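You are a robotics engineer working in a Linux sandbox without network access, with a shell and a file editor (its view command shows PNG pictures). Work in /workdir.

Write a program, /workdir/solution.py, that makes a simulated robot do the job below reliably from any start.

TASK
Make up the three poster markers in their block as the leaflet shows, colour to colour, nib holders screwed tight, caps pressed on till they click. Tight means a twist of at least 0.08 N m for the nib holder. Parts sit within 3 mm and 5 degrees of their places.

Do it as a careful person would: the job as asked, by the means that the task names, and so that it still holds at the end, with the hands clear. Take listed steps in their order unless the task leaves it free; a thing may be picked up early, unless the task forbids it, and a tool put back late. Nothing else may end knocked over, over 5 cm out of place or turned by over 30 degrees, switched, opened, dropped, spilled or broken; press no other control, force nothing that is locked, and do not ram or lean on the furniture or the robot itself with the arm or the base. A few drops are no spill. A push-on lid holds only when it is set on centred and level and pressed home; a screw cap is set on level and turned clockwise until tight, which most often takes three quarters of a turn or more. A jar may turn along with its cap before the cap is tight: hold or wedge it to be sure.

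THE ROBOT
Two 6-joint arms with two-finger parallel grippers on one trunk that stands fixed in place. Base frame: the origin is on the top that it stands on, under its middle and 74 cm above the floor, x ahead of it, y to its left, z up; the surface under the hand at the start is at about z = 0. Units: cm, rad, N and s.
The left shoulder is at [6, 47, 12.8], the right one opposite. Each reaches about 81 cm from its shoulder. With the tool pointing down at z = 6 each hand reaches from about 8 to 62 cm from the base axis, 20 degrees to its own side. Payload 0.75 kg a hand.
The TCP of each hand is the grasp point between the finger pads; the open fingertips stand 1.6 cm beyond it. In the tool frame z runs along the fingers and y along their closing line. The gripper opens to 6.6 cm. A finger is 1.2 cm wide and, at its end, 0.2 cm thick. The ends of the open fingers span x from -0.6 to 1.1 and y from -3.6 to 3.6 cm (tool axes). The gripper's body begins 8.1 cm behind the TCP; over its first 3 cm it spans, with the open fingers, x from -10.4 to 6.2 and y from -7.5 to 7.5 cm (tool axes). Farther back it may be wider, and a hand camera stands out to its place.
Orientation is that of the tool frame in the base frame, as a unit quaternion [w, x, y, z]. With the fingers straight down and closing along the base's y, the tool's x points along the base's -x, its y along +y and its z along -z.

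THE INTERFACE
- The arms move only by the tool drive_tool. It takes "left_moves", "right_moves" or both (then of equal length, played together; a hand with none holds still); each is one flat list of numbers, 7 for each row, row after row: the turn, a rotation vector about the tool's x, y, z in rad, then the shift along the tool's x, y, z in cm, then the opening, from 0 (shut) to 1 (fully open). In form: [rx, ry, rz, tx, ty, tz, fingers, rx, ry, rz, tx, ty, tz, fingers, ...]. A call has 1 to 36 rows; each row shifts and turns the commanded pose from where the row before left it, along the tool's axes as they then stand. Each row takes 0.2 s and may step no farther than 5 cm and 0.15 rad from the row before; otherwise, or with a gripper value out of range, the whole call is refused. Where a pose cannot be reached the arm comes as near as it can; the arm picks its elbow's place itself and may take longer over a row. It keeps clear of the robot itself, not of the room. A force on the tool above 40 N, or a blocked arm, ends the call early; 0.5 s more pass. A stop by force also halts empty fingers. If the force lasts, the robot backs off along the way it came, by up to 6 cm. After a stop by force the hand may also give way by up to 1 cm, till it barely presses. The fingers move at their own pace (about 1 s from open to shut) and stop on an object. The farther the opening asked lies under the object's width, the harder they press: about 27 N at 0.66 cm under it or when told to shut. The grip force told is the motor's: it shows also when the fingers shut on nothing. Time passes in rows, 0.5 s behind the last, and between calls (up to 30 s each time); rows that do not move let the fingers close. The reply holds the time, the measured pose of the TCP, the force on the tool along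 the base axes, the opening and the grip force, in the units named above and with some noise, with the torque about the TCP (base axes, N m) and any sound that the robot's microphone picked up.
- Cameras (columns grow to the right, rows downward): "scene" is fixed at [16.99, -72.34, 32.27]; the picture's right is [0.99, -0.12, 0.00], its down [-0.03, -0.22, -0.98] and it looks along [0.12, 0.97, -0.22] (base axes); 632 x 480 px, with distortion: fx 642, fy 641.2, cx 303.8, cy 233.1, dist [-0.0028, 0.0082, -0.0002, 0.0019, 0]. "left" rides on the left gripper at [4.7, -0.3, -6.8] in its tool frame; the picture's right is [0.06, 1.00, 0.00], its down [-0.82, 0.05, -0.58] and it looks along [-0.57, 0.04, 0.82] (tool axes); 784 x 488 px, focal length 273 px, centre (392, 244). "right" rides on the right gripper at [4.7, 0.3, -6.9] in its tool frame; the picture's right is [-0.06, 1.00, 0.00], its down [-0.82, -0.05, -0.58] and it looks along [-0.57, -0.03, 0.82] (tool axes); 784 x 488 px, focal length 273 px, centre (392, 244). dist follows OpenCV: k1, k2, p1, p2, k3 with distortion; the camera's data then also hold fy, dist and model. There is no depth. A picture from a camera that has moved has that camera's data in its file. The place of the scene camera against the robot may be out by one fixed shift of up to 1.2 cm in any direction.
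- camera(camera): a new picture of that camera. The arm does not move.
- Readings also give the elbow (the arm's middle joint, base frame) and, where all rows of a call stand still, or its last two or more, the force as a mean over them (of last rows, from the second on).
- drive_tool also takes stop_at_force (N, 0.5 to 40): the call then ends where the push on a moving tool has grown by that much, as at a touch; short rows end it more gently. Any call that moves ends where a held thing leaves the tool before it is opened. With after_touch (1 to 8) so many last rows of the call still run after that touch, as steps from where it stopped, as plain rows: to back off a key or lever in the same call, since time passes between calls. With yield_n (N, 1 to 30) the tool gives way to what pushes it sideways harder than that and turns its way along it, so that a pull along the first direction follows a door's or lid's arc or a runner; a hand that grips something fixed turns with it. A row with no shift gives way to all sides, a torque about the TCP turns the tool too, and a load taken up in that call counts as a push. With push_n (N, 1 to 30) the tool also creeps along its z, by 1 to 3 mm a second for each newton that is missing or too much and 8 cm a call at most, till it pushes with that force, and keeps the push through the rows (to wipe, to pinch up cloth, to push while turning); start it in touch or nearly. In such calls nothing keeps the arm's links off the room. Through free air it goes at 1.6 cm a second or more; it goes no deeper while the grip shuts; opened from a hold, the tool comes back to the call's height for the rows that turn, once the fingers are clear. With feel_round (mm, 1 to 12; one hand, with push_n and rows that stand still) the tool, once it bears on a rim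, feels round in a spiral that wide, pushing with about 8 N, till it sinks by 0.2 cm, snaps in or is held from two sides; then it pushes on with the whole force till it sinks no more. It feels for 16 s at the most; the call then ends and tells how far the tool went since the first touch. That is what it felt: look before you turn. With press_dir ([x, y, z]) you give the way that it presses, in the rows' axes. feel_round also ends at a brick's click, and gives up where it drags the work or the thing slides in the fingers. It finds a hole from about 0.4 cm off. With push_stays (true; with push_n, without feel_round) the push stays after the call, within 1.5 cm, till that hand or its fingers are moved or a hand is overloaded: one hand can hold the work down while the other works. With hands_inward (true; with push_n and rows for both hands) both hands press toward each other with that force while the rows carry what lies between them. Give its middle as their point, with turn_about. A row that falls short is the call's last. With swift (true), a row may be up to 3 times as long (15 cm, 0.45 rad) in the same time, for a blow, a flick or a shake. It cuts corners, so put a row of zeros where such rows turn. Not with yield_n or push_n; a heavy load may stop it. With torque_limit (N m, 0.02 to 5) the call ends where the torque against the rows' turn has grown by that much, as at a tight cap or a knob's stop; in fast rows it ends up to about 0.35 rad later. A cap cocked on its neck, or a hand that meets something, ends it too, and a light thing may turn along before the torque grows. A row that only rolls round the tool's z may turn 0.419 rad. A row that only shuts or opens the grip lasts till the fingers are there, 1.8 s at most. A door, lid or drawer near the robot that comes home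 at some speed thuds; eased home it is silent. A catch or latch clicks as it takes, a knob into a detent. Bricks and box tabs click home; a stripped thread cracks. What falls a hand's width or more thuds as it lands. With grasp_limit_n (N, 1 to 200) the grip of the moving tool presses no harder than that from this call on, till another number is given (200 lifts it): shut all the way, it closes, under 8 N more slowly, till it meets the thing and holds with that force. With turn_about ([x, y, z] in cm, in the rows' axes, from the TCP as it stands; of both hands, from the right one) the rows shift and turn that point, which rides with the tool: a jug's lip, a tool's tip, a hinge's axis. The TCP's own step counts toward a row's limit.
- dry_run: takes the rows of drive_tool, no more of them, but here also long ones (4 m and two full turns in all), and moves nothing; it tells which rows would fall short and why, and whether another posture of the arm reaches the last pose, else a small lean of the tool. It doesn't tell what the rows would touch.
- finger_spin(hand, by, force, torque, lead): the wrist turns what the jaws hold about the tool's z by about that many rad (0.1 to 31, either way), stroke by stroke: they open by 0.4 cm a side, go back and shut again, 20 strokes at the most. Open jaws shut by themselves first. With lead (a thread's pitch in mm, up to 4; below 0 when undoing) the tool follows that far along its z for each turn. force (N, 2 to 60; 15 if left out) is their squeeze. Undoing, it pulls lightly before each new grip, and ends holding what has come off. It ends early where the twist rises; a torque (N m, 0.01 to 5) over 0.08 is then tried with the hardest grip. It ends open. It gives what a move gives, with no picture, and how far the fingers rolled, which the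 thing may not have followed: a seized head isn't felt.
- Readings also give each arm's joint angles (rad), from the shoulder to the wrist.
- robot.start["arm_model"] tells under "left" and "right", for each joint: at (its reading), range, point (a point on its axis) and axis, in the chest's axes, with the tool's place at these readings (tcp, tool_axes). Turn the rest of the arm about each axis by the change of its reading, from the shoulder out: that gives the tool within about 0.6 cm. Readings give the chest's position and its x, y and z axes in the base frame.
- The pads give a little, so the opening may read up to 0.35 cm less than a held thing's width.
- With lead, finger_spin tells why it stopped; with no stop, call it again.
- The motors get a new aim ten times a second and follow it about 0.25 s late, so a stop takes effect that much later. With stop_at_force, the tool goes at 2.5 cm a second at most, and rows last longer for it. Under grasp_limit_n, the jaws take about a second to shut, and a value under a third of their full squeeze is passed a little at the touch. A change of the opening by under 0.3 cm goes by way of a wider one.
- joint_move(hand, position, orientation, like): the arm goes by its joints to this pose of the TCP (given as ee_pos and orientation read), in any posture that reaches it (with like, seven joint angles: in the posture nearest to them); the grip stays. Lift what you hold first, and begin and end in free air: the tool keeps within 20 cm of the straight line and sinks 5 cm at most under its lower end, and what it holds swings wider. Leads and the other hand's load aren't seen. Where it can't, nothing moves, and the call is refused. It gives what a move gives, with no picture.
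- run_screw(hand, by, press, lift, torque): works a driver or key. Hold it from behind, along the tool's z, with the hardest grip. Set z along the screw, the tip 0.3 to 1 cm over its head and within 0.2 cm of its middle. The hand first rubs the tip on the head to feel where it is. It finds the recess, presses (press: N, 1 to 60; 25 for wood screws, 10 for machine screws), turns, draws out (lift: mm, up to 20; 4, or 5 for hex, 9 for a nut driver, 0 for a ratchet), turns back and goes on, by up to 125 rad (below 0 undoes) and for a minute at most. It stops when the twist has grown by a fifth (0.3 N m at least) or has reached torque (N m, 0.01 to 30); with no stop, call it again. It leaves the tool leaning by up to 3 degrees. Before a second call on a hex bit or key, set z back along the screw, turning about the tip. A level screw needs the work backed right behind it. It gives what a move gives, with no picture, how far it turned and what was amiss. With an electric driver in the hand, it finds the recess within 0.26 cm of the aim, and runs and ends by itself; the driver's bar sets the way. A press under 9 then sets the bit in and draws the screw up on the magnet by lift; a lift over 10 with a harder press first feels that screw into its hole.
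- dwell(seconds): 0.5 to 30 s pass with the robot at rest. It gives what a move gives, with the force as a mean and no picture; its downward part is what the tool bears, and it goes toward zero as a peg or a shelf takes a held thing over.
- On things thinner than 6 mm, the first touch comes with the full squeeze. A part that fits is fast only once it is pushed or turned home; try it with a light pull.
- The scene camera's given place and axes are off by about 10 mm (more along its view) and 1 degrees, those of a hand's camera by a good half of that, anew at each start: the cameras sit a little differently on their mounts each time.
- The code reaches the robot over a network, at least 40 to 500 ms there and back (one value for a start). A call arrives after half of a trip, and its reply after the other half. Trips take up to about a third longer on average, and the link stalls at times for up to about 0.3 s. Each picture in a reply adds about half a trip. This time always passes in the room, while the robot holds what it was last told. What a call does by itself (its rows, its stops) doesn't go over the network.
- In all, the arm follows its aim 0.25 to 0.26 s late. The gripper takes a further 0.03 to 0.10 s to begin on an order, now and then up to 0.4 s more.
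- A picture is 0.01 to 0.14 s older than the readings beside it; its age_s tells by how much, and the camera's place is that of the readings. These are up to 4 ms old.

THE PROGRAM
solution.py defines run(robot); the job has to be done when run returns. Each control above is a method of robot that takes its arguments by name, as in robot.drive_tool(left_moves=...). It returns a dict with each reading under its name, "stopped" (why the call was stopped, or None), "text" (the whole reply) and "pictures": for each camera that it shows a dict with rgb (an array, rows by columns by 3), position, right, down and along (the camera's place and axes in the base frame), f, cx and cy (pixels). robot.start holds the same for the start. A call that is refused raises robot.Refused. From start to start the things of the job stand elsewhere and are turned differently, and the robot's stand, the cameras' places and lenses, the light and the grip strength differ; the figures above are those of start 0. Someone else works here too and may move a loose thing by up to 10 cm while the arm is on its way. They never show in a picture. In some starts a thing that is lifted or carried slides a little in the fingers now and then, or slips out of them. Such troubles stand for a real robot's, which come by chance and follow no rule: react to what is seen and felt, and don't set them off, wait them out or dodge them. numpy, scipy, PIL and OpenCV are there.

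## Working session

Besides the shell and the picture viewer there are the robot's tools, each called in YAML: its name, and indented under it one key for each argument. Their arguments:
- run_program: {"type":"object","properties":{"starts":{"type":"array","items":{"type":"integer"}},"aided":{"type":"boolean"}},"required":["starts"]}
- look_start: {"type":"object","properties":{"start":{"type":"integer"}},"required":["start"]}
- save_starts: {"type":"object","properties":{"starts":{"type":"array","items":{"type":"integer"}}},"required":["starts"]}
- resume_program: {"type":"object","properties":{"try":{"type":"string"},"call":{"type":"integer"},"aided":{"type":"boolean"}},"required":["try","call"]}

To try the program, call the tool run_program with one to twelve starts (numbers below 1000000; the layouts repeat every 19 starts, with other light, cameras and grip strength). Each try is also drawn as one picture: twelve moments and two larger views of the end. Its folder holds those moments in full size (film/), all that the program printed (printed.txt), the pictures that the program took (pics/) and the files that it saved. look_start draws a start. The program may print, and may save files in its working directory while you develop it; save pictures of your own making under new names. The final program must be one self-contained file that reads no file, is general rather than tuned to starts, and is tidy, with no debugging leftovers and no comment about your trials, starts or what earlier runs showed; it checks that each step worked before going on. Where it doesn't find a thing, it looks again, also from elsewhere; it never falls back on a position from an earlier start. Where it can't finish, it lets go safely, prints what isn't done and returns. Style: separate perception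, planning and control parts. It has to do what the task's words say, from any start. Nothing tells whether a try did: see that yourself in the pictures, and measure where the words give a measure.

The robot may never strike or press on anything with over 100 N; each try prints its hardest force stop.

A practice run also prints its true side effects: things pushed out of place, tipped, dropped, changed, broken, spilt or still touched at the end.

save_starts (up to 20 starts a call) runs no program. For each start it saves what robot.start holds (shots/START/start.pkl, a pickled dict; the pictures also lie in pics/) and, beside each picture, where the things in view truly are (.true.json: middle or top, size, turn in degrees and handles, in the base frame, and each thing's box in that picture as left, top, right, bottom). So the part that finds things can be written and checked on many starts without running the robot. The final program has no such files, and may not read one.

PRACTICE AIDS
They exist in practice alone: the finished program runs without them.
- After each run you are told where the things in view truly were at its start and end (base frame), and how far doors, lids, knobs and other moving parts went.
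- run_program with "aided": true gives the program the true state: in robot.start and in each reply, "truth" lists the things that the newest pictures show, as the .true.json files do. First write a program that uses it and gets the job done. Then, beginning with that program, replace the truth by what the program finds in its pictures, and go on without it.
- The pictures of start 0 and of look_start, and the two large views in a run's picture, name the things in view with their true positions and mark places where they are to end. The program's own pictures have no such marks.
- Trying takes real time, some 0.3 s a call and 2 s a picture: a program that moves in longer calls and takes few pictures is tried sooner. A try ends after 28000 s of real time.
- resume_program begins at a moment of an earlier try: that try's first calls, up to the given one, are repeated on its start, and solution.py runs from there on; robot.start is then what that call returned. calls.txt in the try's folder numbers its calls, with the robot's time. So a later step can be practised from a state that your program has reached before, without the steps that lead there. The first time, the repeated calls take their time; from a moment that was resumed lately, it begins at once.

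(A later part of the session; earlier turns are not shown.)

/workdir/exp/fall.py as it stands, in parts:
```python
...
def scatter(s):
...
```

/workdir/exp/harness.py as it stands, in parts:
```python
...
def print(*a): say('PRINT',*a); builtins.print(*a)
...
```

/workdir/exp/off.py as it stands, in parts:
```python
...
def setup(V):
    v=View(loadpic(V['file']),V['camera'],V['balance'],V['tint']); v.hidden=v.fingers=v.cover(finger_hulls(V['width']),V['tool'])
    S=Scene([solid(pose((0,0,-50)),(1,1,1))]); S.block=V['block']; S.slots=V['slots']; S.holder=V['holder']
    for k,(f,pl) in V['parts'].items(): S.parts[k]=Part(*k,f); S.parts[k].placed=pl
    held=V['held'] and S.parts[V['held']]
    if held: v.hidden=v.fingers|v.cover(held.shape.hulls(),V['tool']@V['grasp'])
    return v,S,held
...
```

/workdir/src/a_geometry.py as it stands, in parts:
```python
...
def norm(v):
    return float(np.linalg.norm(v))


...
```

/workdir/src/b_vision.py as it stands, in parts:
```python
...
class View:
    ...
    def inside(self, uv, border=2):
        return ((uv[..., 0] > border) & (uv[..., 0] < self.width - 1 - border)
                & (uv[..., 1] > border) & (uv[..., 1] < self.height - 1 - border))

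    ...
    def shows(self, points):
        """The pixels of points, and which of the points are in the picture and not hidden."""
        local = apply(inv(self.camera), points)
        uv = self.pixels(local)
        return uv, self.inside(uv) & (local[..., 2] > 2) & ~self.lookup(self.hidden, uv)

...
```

```bash
cd /workdir; cat exp/fall.py; cat exp/off.py; cat exp/drop.py; cat exp/scatter.py; ls runs | tail -30; ls runs/047_start46 | head -50
```

```text
# offline test of the search for fallen parts on run 047
from exp.off import *
import time
NAMES={'marker barrel':'barrel','ink cartridge':'cartridge','nib holder':'nib holder','marker cap':'cap'}
def scatter(s):
    run='047_start%d'%s
    n=max(int(f.split('_')[-1][:-4]) for f in glob.glob('/workdir/runs/%s/state_*.pkl'%run))
    job=load(run,n); Vs=[V for V in views_of(run) if V['n']>n-48 and V['held'] is None and V['tool'][2,3]>22]
    truth={}
    for V in Vs:
        for t in V['truth'] or []:
            if t['name'] in NAMES: truth[t['name'],tuple(np.round(t['centre']))]=t
    return job,Vs,list(truth.values())
def match(part,truth):
    c=[t for t in truth if NAMES[t['name']]==part.kind]
    t=min(c,key=lambda t:norm(np.array(t['centre'])-part.middle)); return t,part.middle-t['centre'],angle(part.frame[:3,2],Z)/DEG
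if __name__=='__main__':
  for s in map(int,sys.argv[1:]):
    job,Vs,truth=scatter(s); S=job.scene; gone=S.missing(); t0=time.time()
    views=[setup(V)[0] for V in Vs]
    S.seek_block(views); S.seek_parts(views,[None,None]); used=[]
    print('==',s,len(views),'%.0fs'%(time.time()-t0))
    for key in ALL_PARTS:
        if key in S.parts:
            p=S.parts[key]; t,e,tilt=match(p,truth); used.append(id(t))
            if key in gone: print('  ',str(p).ljust(17),t['centre'],'tilt',t['tilt'],'| %.0f'%tilt,'err',e.round(1),'score %.1f'%p.score,'' if norm(e)<1.2 and abs(tilt-t['tilt'])<12 else '<<<<')
    for t in truth:
        if id(t) not in used: print('   NOT FOUND',t['name'],t['centre'],t['tilt'])
    pickle.dump({k:p.frame for k,p in S.parts.items()},open('/tmp/found%d.pkl'%s,'wb'))
# offline loading of snapshots and views
from dev import *
import dev
class Fake:
    Refused=Exception
def load(run,n):
    d=pickle.load(open('/workdir/runs/%s/state_%d.pkl'%(run,n),'rb'))
    R=Fake(); R.start=d['start']; job=Job(R); job.scene.__dict__.update(d['scene']); job.busy=job.arms[d.get('busy',0)]
    for k,p in d['parts'].items(): job.scene.parts[k]=Part(*k,p['frame']); job.scene.parts[k].__dict__.update(p)
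    for a,s in zip(job.arms,d['arms']): a.__dict__.update(s); a.held=a.held and job.scene.parts[a.held]; a.hold=a.hold and job.grips[a.hold[0]][a.hold[1]]
    return job
def views_of(run):
    D=pickle.load(open('/workdir/runs/%s/rec.pkl'%run,'rb')); fs=sorted((f for f in glob.glob('/workdir/runs/%s/pics/*.png'%run) if '/000_' not in f),key=lambda f:int(f.split('/')[-1].split('_')[0]))
    cams=[i+D['base']+1 for i,e in enumerate(D['log']) if e[0]=='camera']; fs=fs[-len(cams):]
    for V in D['views']:
        V['file']=fs[cams.index(V['n'])]; V['truth']=D['log'][V['n']-D['base']-1][2].get('truth')
    return D['views']
def setup(V):
    v=View(loadpic(V['file']),V['camera'],V['balance'],V['tint']); v.hidden=v.fingers=v.cover(finger_hulls(V['width']),V['tool'])
    S=Scene([solid(pose((0,0,-50)),(1,1,1))]); S.block=V['block']; S.slots=V['slots']; S.holder=V['holder']
    for k,(f,pl) in V['parts'].items(): S.parts[k]=Part(*k,f); S.parts[k].placed=pl
    held=V['held'] and S.parts[V['held']]
    if held: v.hidden=v.fingers|v.cover(held.shape.hulls(),V['tool']@V['grasp'])
    return v,S,held
def true_near(V,name,p,r=2.5):
    c=[t for t in V['truth'] or [] if name in t['name'] and 'centre' in t and norm(np.array(t['centre'])-p)<r]
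    return min(c,key=lambda t:norm(np.array(t['centre'])-p)) if c else None
def draw(v,fits,name,s=1.5):
    im=cv2.resize(np.clip(v.image[:,:,::-1]*1.25,0,255).astype(np.uint8),None,fx=s,fy=s,interpolation=cv2.INTER_CUBIC)
    for f in fits:
        for p in v.project(apply(f.pose,f.matches[0].points)):
            q=(p+.5)*s-.5
            if np.abs(q).max()<1e4: cv2.circle(im,(int(round(q[0])),int(round(q[1]))),1,(0,255,255),-1)
    cv2.imwrite(name,im)


# dev only: lets one part of each listed kind fall at a random moment of its carry
import random
class Faults: pass
FA=Faults(); FA.todo=None
def fault_setup(job):
    seed=int(np.asarray(job.robot.start['pictures']['left']['rgb']).astype(int).sum())%100003+CFG.get('seed',0)
    FA.rng=random.Random(seed); kinds=list(CFG.get('drop',()))
    FA.rng.shuffle(kinds); kinds=kinds[:CFG.get('ndrop',4)]
    FA.todo={k:[FA.rng.randrange(3),FA.rng.choice([0.0,FA.rng.random(),FA.rng.random()])] for k in kinds}
    say('FAULTS',FA.todo)
_travel2=Hands.travel
def travel2(self,arm,goal):
    if FA.todo is None: fault_setup(self)
    part=arm.held
    if part and part.kind in FA.todo and not getattr(part,'carried',False):
        part.carried=True; job=FA.todo[part.kind]; job[0]-=1
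        if job[0]<0:
            del FA.todo[part.kind]; path=self.way(arm,goal)
            if path:
                k=int(job[1]*len(path))
                if k: arm.follow(path[:k],rest=False,learn=False)
                say('DROP',part,'at',(arm.tool@arm.grasp)[:3,3],'share %.2f'%job[1])
                arm.grip(arm.width+1.0); arm.grip(0); self.check_hold(arm)
                return _travel2(self,arm,goal)
    return _travel2(self,arm,goal)
Hands.travel=travel2
_tour2=Hands.tour
def tour2(self,arm,further):
    shots=_tour2(self,arm,further)
    if self.scene.block is not None:
        for t in REC.truth or []:
            if 'centre' in t and t['name'].split()[-1] in('barrel','cartridge','holder','cap') and t['name']!='divider holder': FA.__dict__.setdefault('seen',{})[t['name']+str(t['centre'])]=t.get('tilt')
        say('  TRUTH',FA.__dict__.pop('seen',None))
    return shots
Hands.tour=tour2


# dev only: drops many parts and records pictures of them
import random
def experiment(job):
    rng=random.Random(int(np.asarray(job.robot.start['pictures']['left']['rgb']).astype(int).sum()))
    job.survey(); S=job.scene
    order=[k for k in ALL_PARTS if k[0]!='barrel']+[('barrel','red')]
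    rng.shuffle(order)
    for key in order:
        part=S.parts.get(key)
        if part is None: continue
        try:
            moves=job.plan(part)[1]
            if not moves: continue
            pick,put=moves[0]; arm=put.grip.arm
            job.pick(part,pick,job.rise(part))
            path=job.way(arm,shifted(put.tool,(RULES[part.kind].mouth-RULES[part.kind].foot+1.4 if len(moves)==1 else 3)*Z))
            k=int(rng.random()*len(path or []))
            if k: arm.follow(path[:k],rest=False,learn=False)
            say('DROP',part,(arm.tool@arm.grasp)[:3,3]); arm.grip(arm.width+1.2); arm.held=None; S.forget(part)
        except Setback as e: say('SETBACK',e)
        try: job.get_clear(job.busy)
        except Setback as e: say('SETBACK',e)
    S.clutter=S.clutter+[solid(pose((25,0,5)),(25,38,6))]
    snapshot(job)
    for further in (False,True):
        for arm in job.arms:
            job.park(job.other(arm)); arm.opening=1.0
            for tool in survey_poses(arm.chain,further):
                path=job.way(arm,tool)
                if path: job.drive(arm,path); job.look(arm)
    S.clutter=S.clutter[:-1]
    snapshot(job)
039_start120
039_start121
039_start122
039_start123
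039_start124
039_start125
039_start126
039_start127
039_start128
039_start129
040_start38
040_start39
040_start40
040_start41
040_start42
040_start43
040_start44
040_start45
041_start43
042_start43
043_start43
044_start43
045_start43
046_start43
047_start46
047_start47
047_start48
047_start49
047_start50
047_start51
calls.txt
f029.jpg
f041.jpg
f054.jpg
f068.jpg
f079.jpg
f091.jpg
f103.jpg
f115.jpg
f126.jpg
f138.jpg
film
film.png
log.txt
pics
printed.txt
rec.pkl
solution.py
start.pkl
state_110.pkl
state_121.pkl
state_134.pkl
state_144.pkl
state_146.pkl
state_189.pkl
state_35.pkl
state_48.pkl
state_62.pkl
state_74.pkl
state_85.pkl
state_97.pkl
```

```bash
cd /workdir; cat exp/harness.py; cat exp/sum.py; cat lg.sh; cat exp/ed.py
```

```text
import pickle, time, os, copy, traceback, builtins
np.set_printoptions(precision=2, suppress=True, linewidth=220)
CFG=eval(open('/workdir/cfg.txt').read())
class Recorder:
    def __init__(self,robot,base=0):
        self.robot=robot; self.start=robot.start; self.Refused=robot.Refused; self.log=[]; self.base=base; self.t=0; self.truth=None
    @property
    def n(self): return self.base+len(self.log)
    def __getattr__(self,name):
        def call(**kw):
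            r=getattr(self.robot,name)(**kw)
            s=dict(r); s['pictures']={k:{a:b for a,b in p.items() if a!='rgb'} for k,p in r.get('pictures',{}).items()}
            self.log.append((name,kw,s)); self.t=r.get('time_s',self.t)
            if name=='camera': self.truth=r.get('truth')
            else:
                b=brief(r)
                if b: say('   <<',{k:v for k,v in kw.items() if 'moves' not in k and k!='press_dir'},b)
            return r
        return call
def brief(r): return ' | '.join(l for l in r['text'].split('\n') if l.strip() and not l.startswith(('left_','right_','chest','truth','time_s','left joints','right joints','stops so far')))[:300]
TXT=open('log.txt','w'); REC=None; VIEWS=[]
T0=time.time()
def say(*a): builtins.print('[%d %.0fs %.0f]'%(REC.n,REC.t,time.time()-T0),*a,file=TXT,flush=True)
def print(*a): say('PRINT',*a); builtins.print(*a)
def draw(v,items,name,s=1.5):
    im=cv2.resize(np.clip(v.image[:,:,::-1]*1.25,0,255).astype(np.uint8),None,fx=s,fy=s,interpolation=cv2.INTER_CUBIC)
    for P in items:
        for p in v.project(P):
            q=(p+.5)*s-.5
            if np.abs(q).max()<1e4: cv2.circle(im,(int(round(q[0])),int(round(q[1]))),1,(0,255,255),-1)
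    cv2.imwrite(name+'.jpg',im)
def near(p,r=2.5):
    return ' '.join('%s%s t%s'%(t['name'][-6:],t['centre'],t.get('tilt')) for t in REC.truth or [] if 'centre' in t and norm(np.array(t['centre'][:2])-p[:2])<r)
def logged(name):
    f=globals()[name]
    def g(view,*a,**k):
        r=f(view,*a,**k)
        if hasattr(view,'tag'):
            if r is None: say(' ',name,'None'); draw(view,view.drawn,'f%03d'%view.tag)
            else:
                say(' ',name,r.x[:3],(r.x[3:]/DEG).round(1),'share %.2f n %d'%(r.share,r.count),*(['at',apply(r.pose,6*Z),near(r.pose[:3,3])] if name=='fit_marker' else []))
                view.drawn+=[apply(r.pose,m.points) for m in r.matches[:1]]; draw(view,view.drawn,'f%03d'%view.tag)
        return r
    globals()[name]=g
for _n in ('fit_loose','fit_held','fit_marker','fit_block'): logged(_n)
_paint=paint
def paint(view,part,room):
    r=_paint(view,part,room)
    if hasattr(view,'tag'): say('  paint',part,'%.2f %.2f'%r)
    return r
_pres=presence
def presence(view,part,room):
    r=_pres(view,part,room); say('  presence',part,'%.2f'%r); return r
_look,_slide=Hands.look,Hands.slide
def look(self,arm):
    v=_look(self,arm); v.tag=REC.n; v.drawn=[]; v.truth=REC.truth
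    VIEWS.append(dict(n=REC.n,side=arm.side,camera=v.camera,tool=arm.tool,width=arm.width,balance=arm.balance,tint=arm.table_tint,held=arm.held and arm.held.key,grasp=arm.grasp,block=self.scene.block,slots=self.scene.slots,holder=self.scene.holder,parts={k:(p.frame,p.placed) for k,p in self.scene.parts.items()},tools=[a.tool for a in self.arms]))
    return v
def slide(self,arm,goal,*a,**k):
    try: _slide(self,arm,goal,*a,**k)
    finally: say('  slide',arm.side[0],goal[:3,3],'err',arm.tool[:3,3]-goal[:3,3],(rotvec(arm.tool@inv(goal))/DEG).round(1),'F',arm.force,'w',arm.width,'q2 %.2f'%arm.q[2])
Hands.look,Hands.slide=look,slide
_plan=Job.plan
def plan(self,part):
    t=time.process_time(); cost,moves=_plan(self,part)
    say('PLAN',part,part.middle,' > '.join('%s%d%s/%.1f'%(a.grip.arm.side[0],a.grip.tilt,'f'*a.grip.flipped,a.grip.height)+('' if b.part[2,2]>.5 else '_') for a,b in moves or []),'cost %.1f'%cost,'%.0fs'%(time.process_time()-t)); return cost,moves
Job.plan=plan
def traced(cls,name,before=None,after=None):
    f=getattr(cls,name)
    def g(self,*a,**k):
        if before: before(self,*a)
        r=f(self,*a,**k)
        if after: after(self,r,*a)
        return r
    setattr(cls,name,g)
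traced(Job,'bring',lambda s,p: snapshot(s))
traced(Job,'get_clear',lambda s,a: a is s.busy and snapshot(s))
traced(Job,'screw',lambda s,p: (snapshot(s),say('SCREW',p)),lambda s,r,p: say('SCREWED',p,'%.2f'%s.turns[p.colour]))
traced(Job,'press',lambda s,p: (snapshot(s),say('PRESS',p)))
traced(Job,'search',lambda s: say('SEARCH',s.scene.missing()),lambda s,r: say('SEARCHED',s.scene.missing(),[(str(p),p.middle.round(1).tolist(),p.upright,round(p.score,1)) for p in s.scene.parts.values() if not p.placed]))
traced(Screwing,'stroke',None,lambda s,r,t,p: say('  stroke',r,p.__name__,s.index,len(s.path),'%.2f'%s.hands.turns[s.nib.colour],s.arm.tool[:3,3],'T',np.array(s.idle_twists[-12:])))
traced(Fitting,'insert',lambda s: say('ENTER',s.part))
traced(Fitting,'enter',None,lambda s,r,b: say('ENTERED' if r else 'BLOCKED',s.part,s.foot))
traced(Fitting,'lower',None,lambda s,r,b: say('LOWERED' if r else 'STUCK',s.part,s.foot))
traced(Hands,'travel',None,lambda s,r,a,g: say('  travel',a.side[0],'err',a.tool[:3,3]-(g if g.ndim==2 else a.chain.forward(g))[:3,3]))
traced(Arm,'push',None,lambda s,r,f: say('  push',f,s.tool[:3,3],s.force))
traced(Arm,'grip',None,lambda s,r,w,*a: w==0 and say('  shut',s.width,s.reply[s.side+'_grasp_force']))
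def gid(job,g): return g and (g.kind,job.grips[g.kind].index(g))
def snapshot(job,**extra):
    def arm(a): return {k:v for k,v in a.__dict__.items() if k not in('robot','chain','held','hold')}|dict(held=a.held and a.held.key,hold=gid(job,a.hold))
    S=job.scene
    d=dict(start={k:v for k,v in job.robot.start.items()},arms=[arm(a) for a in job.arms],scene={k:v for k,v in S.__dict__.items() if k!='parts'},
           parts={k:{a:b for a,b in p.__dict__.items() if a!='shape'} for k,p in S.parts.items()},extra=extra,turns=job.turns,busy=job.arms.index(job.busy),
           failed={k:[gid(job,g) for g in v] for k,v in job.failed.items()})
    if REC.base==0 and not os.path.exists('start.pkl'): pickle.dump(d['start'],open('start.pkl','wb'))
    d['start']={k:({c:{a:(b[:2,:2] if a=='rgb' else b) for a,b in p.items()} for c,p in v.items()} if k=='pictures' else v) for k,v in d['start'].items()}
    pickle.dump(d,open('state_%d.pkl'%REC.n,'wb')); say('SNAP')
def restore(job,d):
    job.scene.__dict__.update(d['scene']); job.extra=d['extra']; job.turns.update(d.get('turns',{})); job.busy=job.arms[d.get('busy',0)]
    for k,p in d['parts'].items(): job.scene.parts[k]=Part(*k,p['frame']); job.scene.parts[k].__dict__.update(p)
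    for a,s in zip(job.arms,d['arms']): a.__dict__.update(s); a.held=a.held and job.scene.parts[a.held]; a.hold=a.hold and job.grips[a.hold[0]][a.hold[1]]
    for k,v in d.get('failed',{}).items(): job.failed[k]=[job.grips[a][b] for a,b in v]
def begin(robot):
    global REC
    if not CFG.get('resume'):
        REC=Recorder(robot); return Job(REC)
    run,n=CFG['resume']; d=pickle.load(open('/workdir/runs/%s/state_%d.pkl'%(run,n),'rb'))
    REC=Recorder(robot,n); REC.start=d['start']; job=Job(REC); restore(job,d)
    return job
class Stop(Exception): pass
def limit(s,a):
    s.nset=getattr(s,'nset',0)+1
    if s.nset>CFG.get('setbacks',99): raise Stop()
traced(Job,'search',lambda s: limit(s,0))
def experiment(job):
    if CFG.get('recover'): job.get_clear(job.busy); job.search()
    job.carry_out()
def run(robot):
    job=begin(robot)
    try: experiment(job)
    except Exception: say(traceback.format_exc()[-900:]); builtins.print('EXC')
    finally: pickle.dump(dict(start=REC.start,log=REC.log,views=VIEWS,base=REC.base),open('rec.pkl','wb'))
# summary of runs: final truth against the goal, setbacks, oddities
import sys,glob,pickle,re,numpy as np
for d in sorted(glob.glob('/workdir/runs/%s_*'%sys.argv[1])):
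    L=open(d+'/log.txt').read()
    print(d.split('_')[-1],'turns',' '.join(re.findall(r'SCREWED.* (\S+)\n',L)),'feel',L.count('went since'),'blocked',len(re.findall('BLOCKED|STUCK',L)),'press',L.count('PRESS'),
          'other',len([l for l in L.split('\n') if '<<' in l and not re.search('heard: snap$|went since|torque',l)]),'|',' '.join(re.findall(r'PRINT (?:Setback: )?(.*)',L)).replace('All three markers are made up.','OK')[:260])
#!/bin/bash
# lg.sh run [regex to keep] [width]
sed 's/  */ /g; s/\[ /[/g; s/ \]/]/g' /workdir/runs/$1/log.txt | grep -E "${2:-.}" | grep -v -E "${4:-NOTHING}" | cut -c1-${3:-170}
def sub(path, old, new, count=1):
    path='/workdir/'+path
    s=open(path).read()
    assert old in s, (path, old[:60])
    open(path,'w').write(s.replace(old,new,count))
def swap(path, start, end, new):
    path='/workdir/'+path
    s=open(path).read(); a=s.index(start); b=s.index(end,a) if end else len(s)
    open(path,'w').write(s[:a]+new+s[b:])
```

```bash
cd /workdir; cp solution_039.py solution.py; (./py exp/fall.py 46 47 48 > /tmp/fa.txt 2>&1 &  ./py exp/fall.py 49 50 51 > /tmp/fb.txt 2>&1; wait); cat /tmp/fa.txt /tmp/fb.txt
```

```text
== 46 20 36s
   red barrel        [33.1, 9.4, 5.9] tilt 0 | 0 err [ 0.4 -0.3 -0.8] score 1.0 
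   green cartridge   [43.1, -4.5, 0.6] tilt 90 | 90 err [ 0.1 -0.3  0. ] score 3.8 
   blue cartridge    [27.7, -24.8, 2.7] tilt 113 | 90 err [ 0.3 -0.  -2.1] score 1.1 <<<<
   red nib holder    [31.7, -1.7, 2.7] tilt 0 | 0 err [ 0.  -0.1 -0. ] score 7.7 
   blue nib holder   [31.0, 11.1, 6.1] tilt 0 | 0 err [0.1 0.1 0.3] score 5.9 
   red cap           [28.3, -5.8, 1.6] tilt 0 | 0 err [-0.  -0.2 -0. ] score 8.9 
   green cap         [25.4, 0.2, 1.6] tilt 0 | 0 err [ 0.  -0.1  0. ] score 13.3 
   blue cap          [39.9, 9.5, 4.3] tilt 70 | 90 err [-0.1 -0.4  0.3] score 2.5 <<<<
   NOT FOUND ink cartridge [34.2, 7.5, 9.2] 9
   NOT FOUND nib holder [45.6, 9.7, 4.7] 70
== 47 20 30s
   red barrel        [37.3, 39.9, 1.1] tilt 90 | 90 err [ 1.  -0.8 -0. ] score 3.6 <<<<
   red cartridge     [23.0, 8.0, 0.6] tilt 90 | 90 err [ 0.3 -0.7  0. ] score 0.9 
   green cartridge   [33.0, 14.5, 6.6] tilt 0 | 1 err [ 0.6 -0.7 -0.3] score 1.2 
   blue cartridge    [30.9, -19.7, 0.6] tilt 90 | 90 err [-0.2 -0.8  0. ] score 4.0 
   green nib holder  [37.0, 26.6, 2.7] tilt 0 | 0 err [ 0.8 -0.8 -0. ] score 7.8 
   red cap           [10.4, 4.7, 1.6] tilt 0 | 0 err [ 0.3 -0.4  0. ] score 8.1 
   blue cap          [10.4, 4.7, 1.6] tilt 0 | 90 err [  4.4 -11.9  -0.5] score 4.6 <<<<
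   NOT FOUND nib holder [26.0, 5.4, 2.7] 0
   NOT FOUND nib holder [14.0, -7.5, 1.2] 90
   NOT FOUND marker cap [22.5, 10.6, 1.1] 90
   NOT FOUND marker cap [34.7, 12.8, 4.5] 90
== 48 20 25s
   red barrel        [28.2, 10.6, 1.1] tilt 90 | 90 err [ 3.2 -9.5  0. ] score 0.7 <<<<
   red cartridge     [20.1, -8.8, 5.8] tilt 0 | 1 err [0.3 0.1 0.5] score 4.4 
   green cartridge   [27.4, -5.6, 5.8] tilt 0 | 2 err [ 0.2 -0.1  0.5] score 6.4 
   blue cartridge    [23.7, -19.3, 0.6] tilt 90 | 90 err [0.1 0.1 0. ] score 3.4 
   red nib holder    [31.7, -0.9, 2.7] tilt 0 | 0 err [ 0.4 -0.1 -0. ] score 8.0 
   green nib holder  [22.2, -21.5, 2.7] tilt 0 | 1 err [-0.  0. -0.] score 4.1 
   red cap           [29.8, 5.0, 1.6] tilt 0 | 0 err [ 0.6 -0.   0. ] score 8.5 
   blue cap          [29.8, 5.0, 1.6] tilt 0 | 90 err [ 5.  -3.9 -0.5] score 5.6 <<<<
   NOT FOUND marker barrel [15.2, -3.8, 8.5] 0
   NOT FOUND nib holder [35.1, 2.1, 1.2] 90
   NOT FOUND marker cap [19.8, -1.2, 1.1] 90
== 49 20 27s
   red barrel        [19.6, 5.0, 1.1] tilt 90 | 90 err [ 0.3 -0.3 -0. ] score 4.6 
   red cartridge     [38.2, -6.8, 0.6] tilt 90 | 90 err [ 0.3 -0.3  0. ] score 0.9 
   green cartridge   [22.8, 10.8, 2.0] tilt 75 | 90 err [ 0.3 -1.1 -1.4] score 1.6 <<<<
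   blue cartridge    [19.2, 2.0, 0.6] tilt 90 | 90 err [ 0.3 -0.3  0. ] score 2.0 
   blue nib holder   [24.2, 7.2, 1.2] tilt 90 | 90 err [ 0.3 -0.4 -0. ] score 2.2 
   red cap           [17.7, 12.3, 4.3] tilt 67 | 90 err [16.5  3.4 -3.2] score 4.1 <<<<
   green cap         [28.4, -0.5, 1.6] tilt 0 | 0 err [ 0.3 -0.4  0. ] score 13.4 
   blue cap          [39.4, -4.0, 1.6] tilt 112 | 90 err [ 0.5 -0.5 -0.5] score 4.6 <<<<
   NOT FOUND nib holder [32.7, 15.8, 1.2] 90
== 50 20 31s
   red barrel        [39.4, 25.9, 1.1] tilt 90 | 91 err [-0.3  0.4 -0. ] score 8.2 
   green cartridge   [35.1, -8.5, 0.6] tilt 90 | 90 err [0.2 0.3 0. ] score 4.6 
   blue cartridge    [37.1, -35.9, 0.6] tilt 90 | 90 err [0.4 0.  0. ] score 1.5 
   red nib holder    [15.0, -16.5, 1.2] tilt 90 | 90 err [ 0.2  0.  -0. ] score 2.6 
   green nib holder  [21.7, -0.8, 4.6] tilt 90 | 90 err [ 0.1 -0.1  0.3] score 1.5 
   blue nib holder   [30.0, 8.7, 1.2] tilt 90 | 90 err [-0.1  0.2 -0. ] score 3.3 
   red cap           [17.0, 4.5, 1.6] tilt 0 | 0 err [ 0.1  0.2 -0. ] score 7.0 
   green cap         [27.6, 2.1, 4.5] tilt 90 | 90 err [-0.   0.3  0.1] score 5.8 
   blue cap          [6.2, -12.7, 1.1] tilt 90 | 90 err [0.1 0.  0. ] score 3.9 
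   NOT FOUND ink cartridge [34.6, -19.4, 9.8] 0
== 51 20 29s
   red barrel        [24.1, 9.1, 4.5] tilt 90 | 90 err [-0.3  0.   0.2] score 3.6 
   red cartridge     [24.9, -0.3, 0.6] tilt 90 | 90 err [-0.3 -0.2  0. ] score 1.5 
   green cartridge   [22.7, 6.7, 5.8] tilt 35 | 6 err [ 0.4 -1.3  0.6] score 1.1 <<<<
   blue cartridge    [28.1, 4.3, 9.2] tilt 0 | 1 err [-0.9 -2.6 -2.8] score 0.7 <<<<
   red nib holder    [21.2, 3.3, 1.2] tilt 90 | 90 err [-0.3 -0.1 -0. ] score 2.1 
   green nib holder  [44.7, -20.2, 2.7] tilt 0 | 0 err [-0.6 -0.4 -0. ] score 8.3 
   blue nib holder   [31.7, 4.1, 4.6] tilt 90 | 90 err [-0.3 -0.2  0.3] score 1.9 
   red cap           [12.0, 11.0, 1.6] tilt 0 | 0 err [-0.2  0.   0. ] score 6.7 
   green cap         [14.9, -2.7, 1.1] tilt 90 | 90 err [-0.4 -0.   0. ] score 5.2 
   blue cap          [37.4, 12.5, 1.1] tilt 90 | 90 err [-0.1 -0.3  0. ] score 5.5 
```

```bash
cd /workdir; cat > exp/crops.py <<'E'
# crops of fallen parts in the survey views
from exp.fall import *
def crops(s,name,pred,k=6):
    job,Vs,truth=scatter(s); rows=[]
    for t in truth:
        if t['name']==name and pred(t):
            row=[]
            for V in sorted(Vs,key=lambda V:norm(V['camera'][:3,3]-t['centre'])):
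                v=setup(V)[0]; uv,ok=v.shows(np.array([t['centre']],float))
                if ok[0] and v.inside(uv[0],26) and len(row)<k:
                    x,y=uv[0].astype(int); row.append(cv2.resize(np.clip(v.image[y-25:y+25,x-25:x+25,::-1]*1.25,0,255).astype(np.uint8),None,fx=3.2,fy=3.2,interpolation=cv2.INTER_CUBIC))
            while len(row)<k: row.append(np.zeros((160,160,3),np.uint8))
            rows.append(np.hstack(row)); print(s,t)
    return rows
if __name__=='__main__':
    rows=[r for s in (47,48,50,51) for r in crops(s,sys.argv[1],lambda t:t['tilt']>60,8)]
    cv2.imwrite('view/c.png',np.vstack(rows[:7]))
E
./py exp/crops.py 'marker cap' | cut -c1-250
```

```text
47 {'name': 'marker cap', 'centre': [22.5, 10.6, 1.1], 'size': [2.3, 2.2, 3.2], 'yaw': -17.0, 'tilt': 90, 'foot_top_z': [-0.3, 2.5]}
47 {'name': 'marker cap', 'centre': [34.7, 12.8, 4.5], 'size': [2.3, 2.2, 3.2], 'yaw': 96.0, 'tilt': 90, 'foot_top_z': [3.1, 5.9]}
48 {'name': 'marker cap', 'centre': [19.8, -1.2, 1.1], 'size': [2.3, 2.2, 3.2], 'yaw': 75.0, 'tilt': 90, 'foot_top_z': [-0.3, 2.5]}
50 {'name': 'marker cap', 'centre': [6.2, -12.7, 1.1], 'size': [2.3, 2.2, 3.2], 'yaw': 140.0, 'tilt': 90, 'foot_top_z': [-0.5, 2.7]}
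50 {'name': 'marker cap', 'centre': [27.6, 2.1, 4.5], 'size': [2.3, 2.2, 3.2], 'yaw': -139.0, 'tilt': 90, 'foot_top_z': [3.1, 5.9]}
51 {'name': 'marker cap', 'centre': [37.4, 12.5, 1.1], 'size': [2.3, 2.2, 3.2], 'yaw': -69.0, 'tilt': 90, 'foot_top_z': [-0.3, 2.5]}
51 {'name': 'marker cap', 'centre': [14.9, -2.7, 1.1], 'size': [2.3, 2.2, 3.2], 'yaw': 48.0, 'tilt': 90, 'foot_top_z': [-0.3, 2.5]}
```

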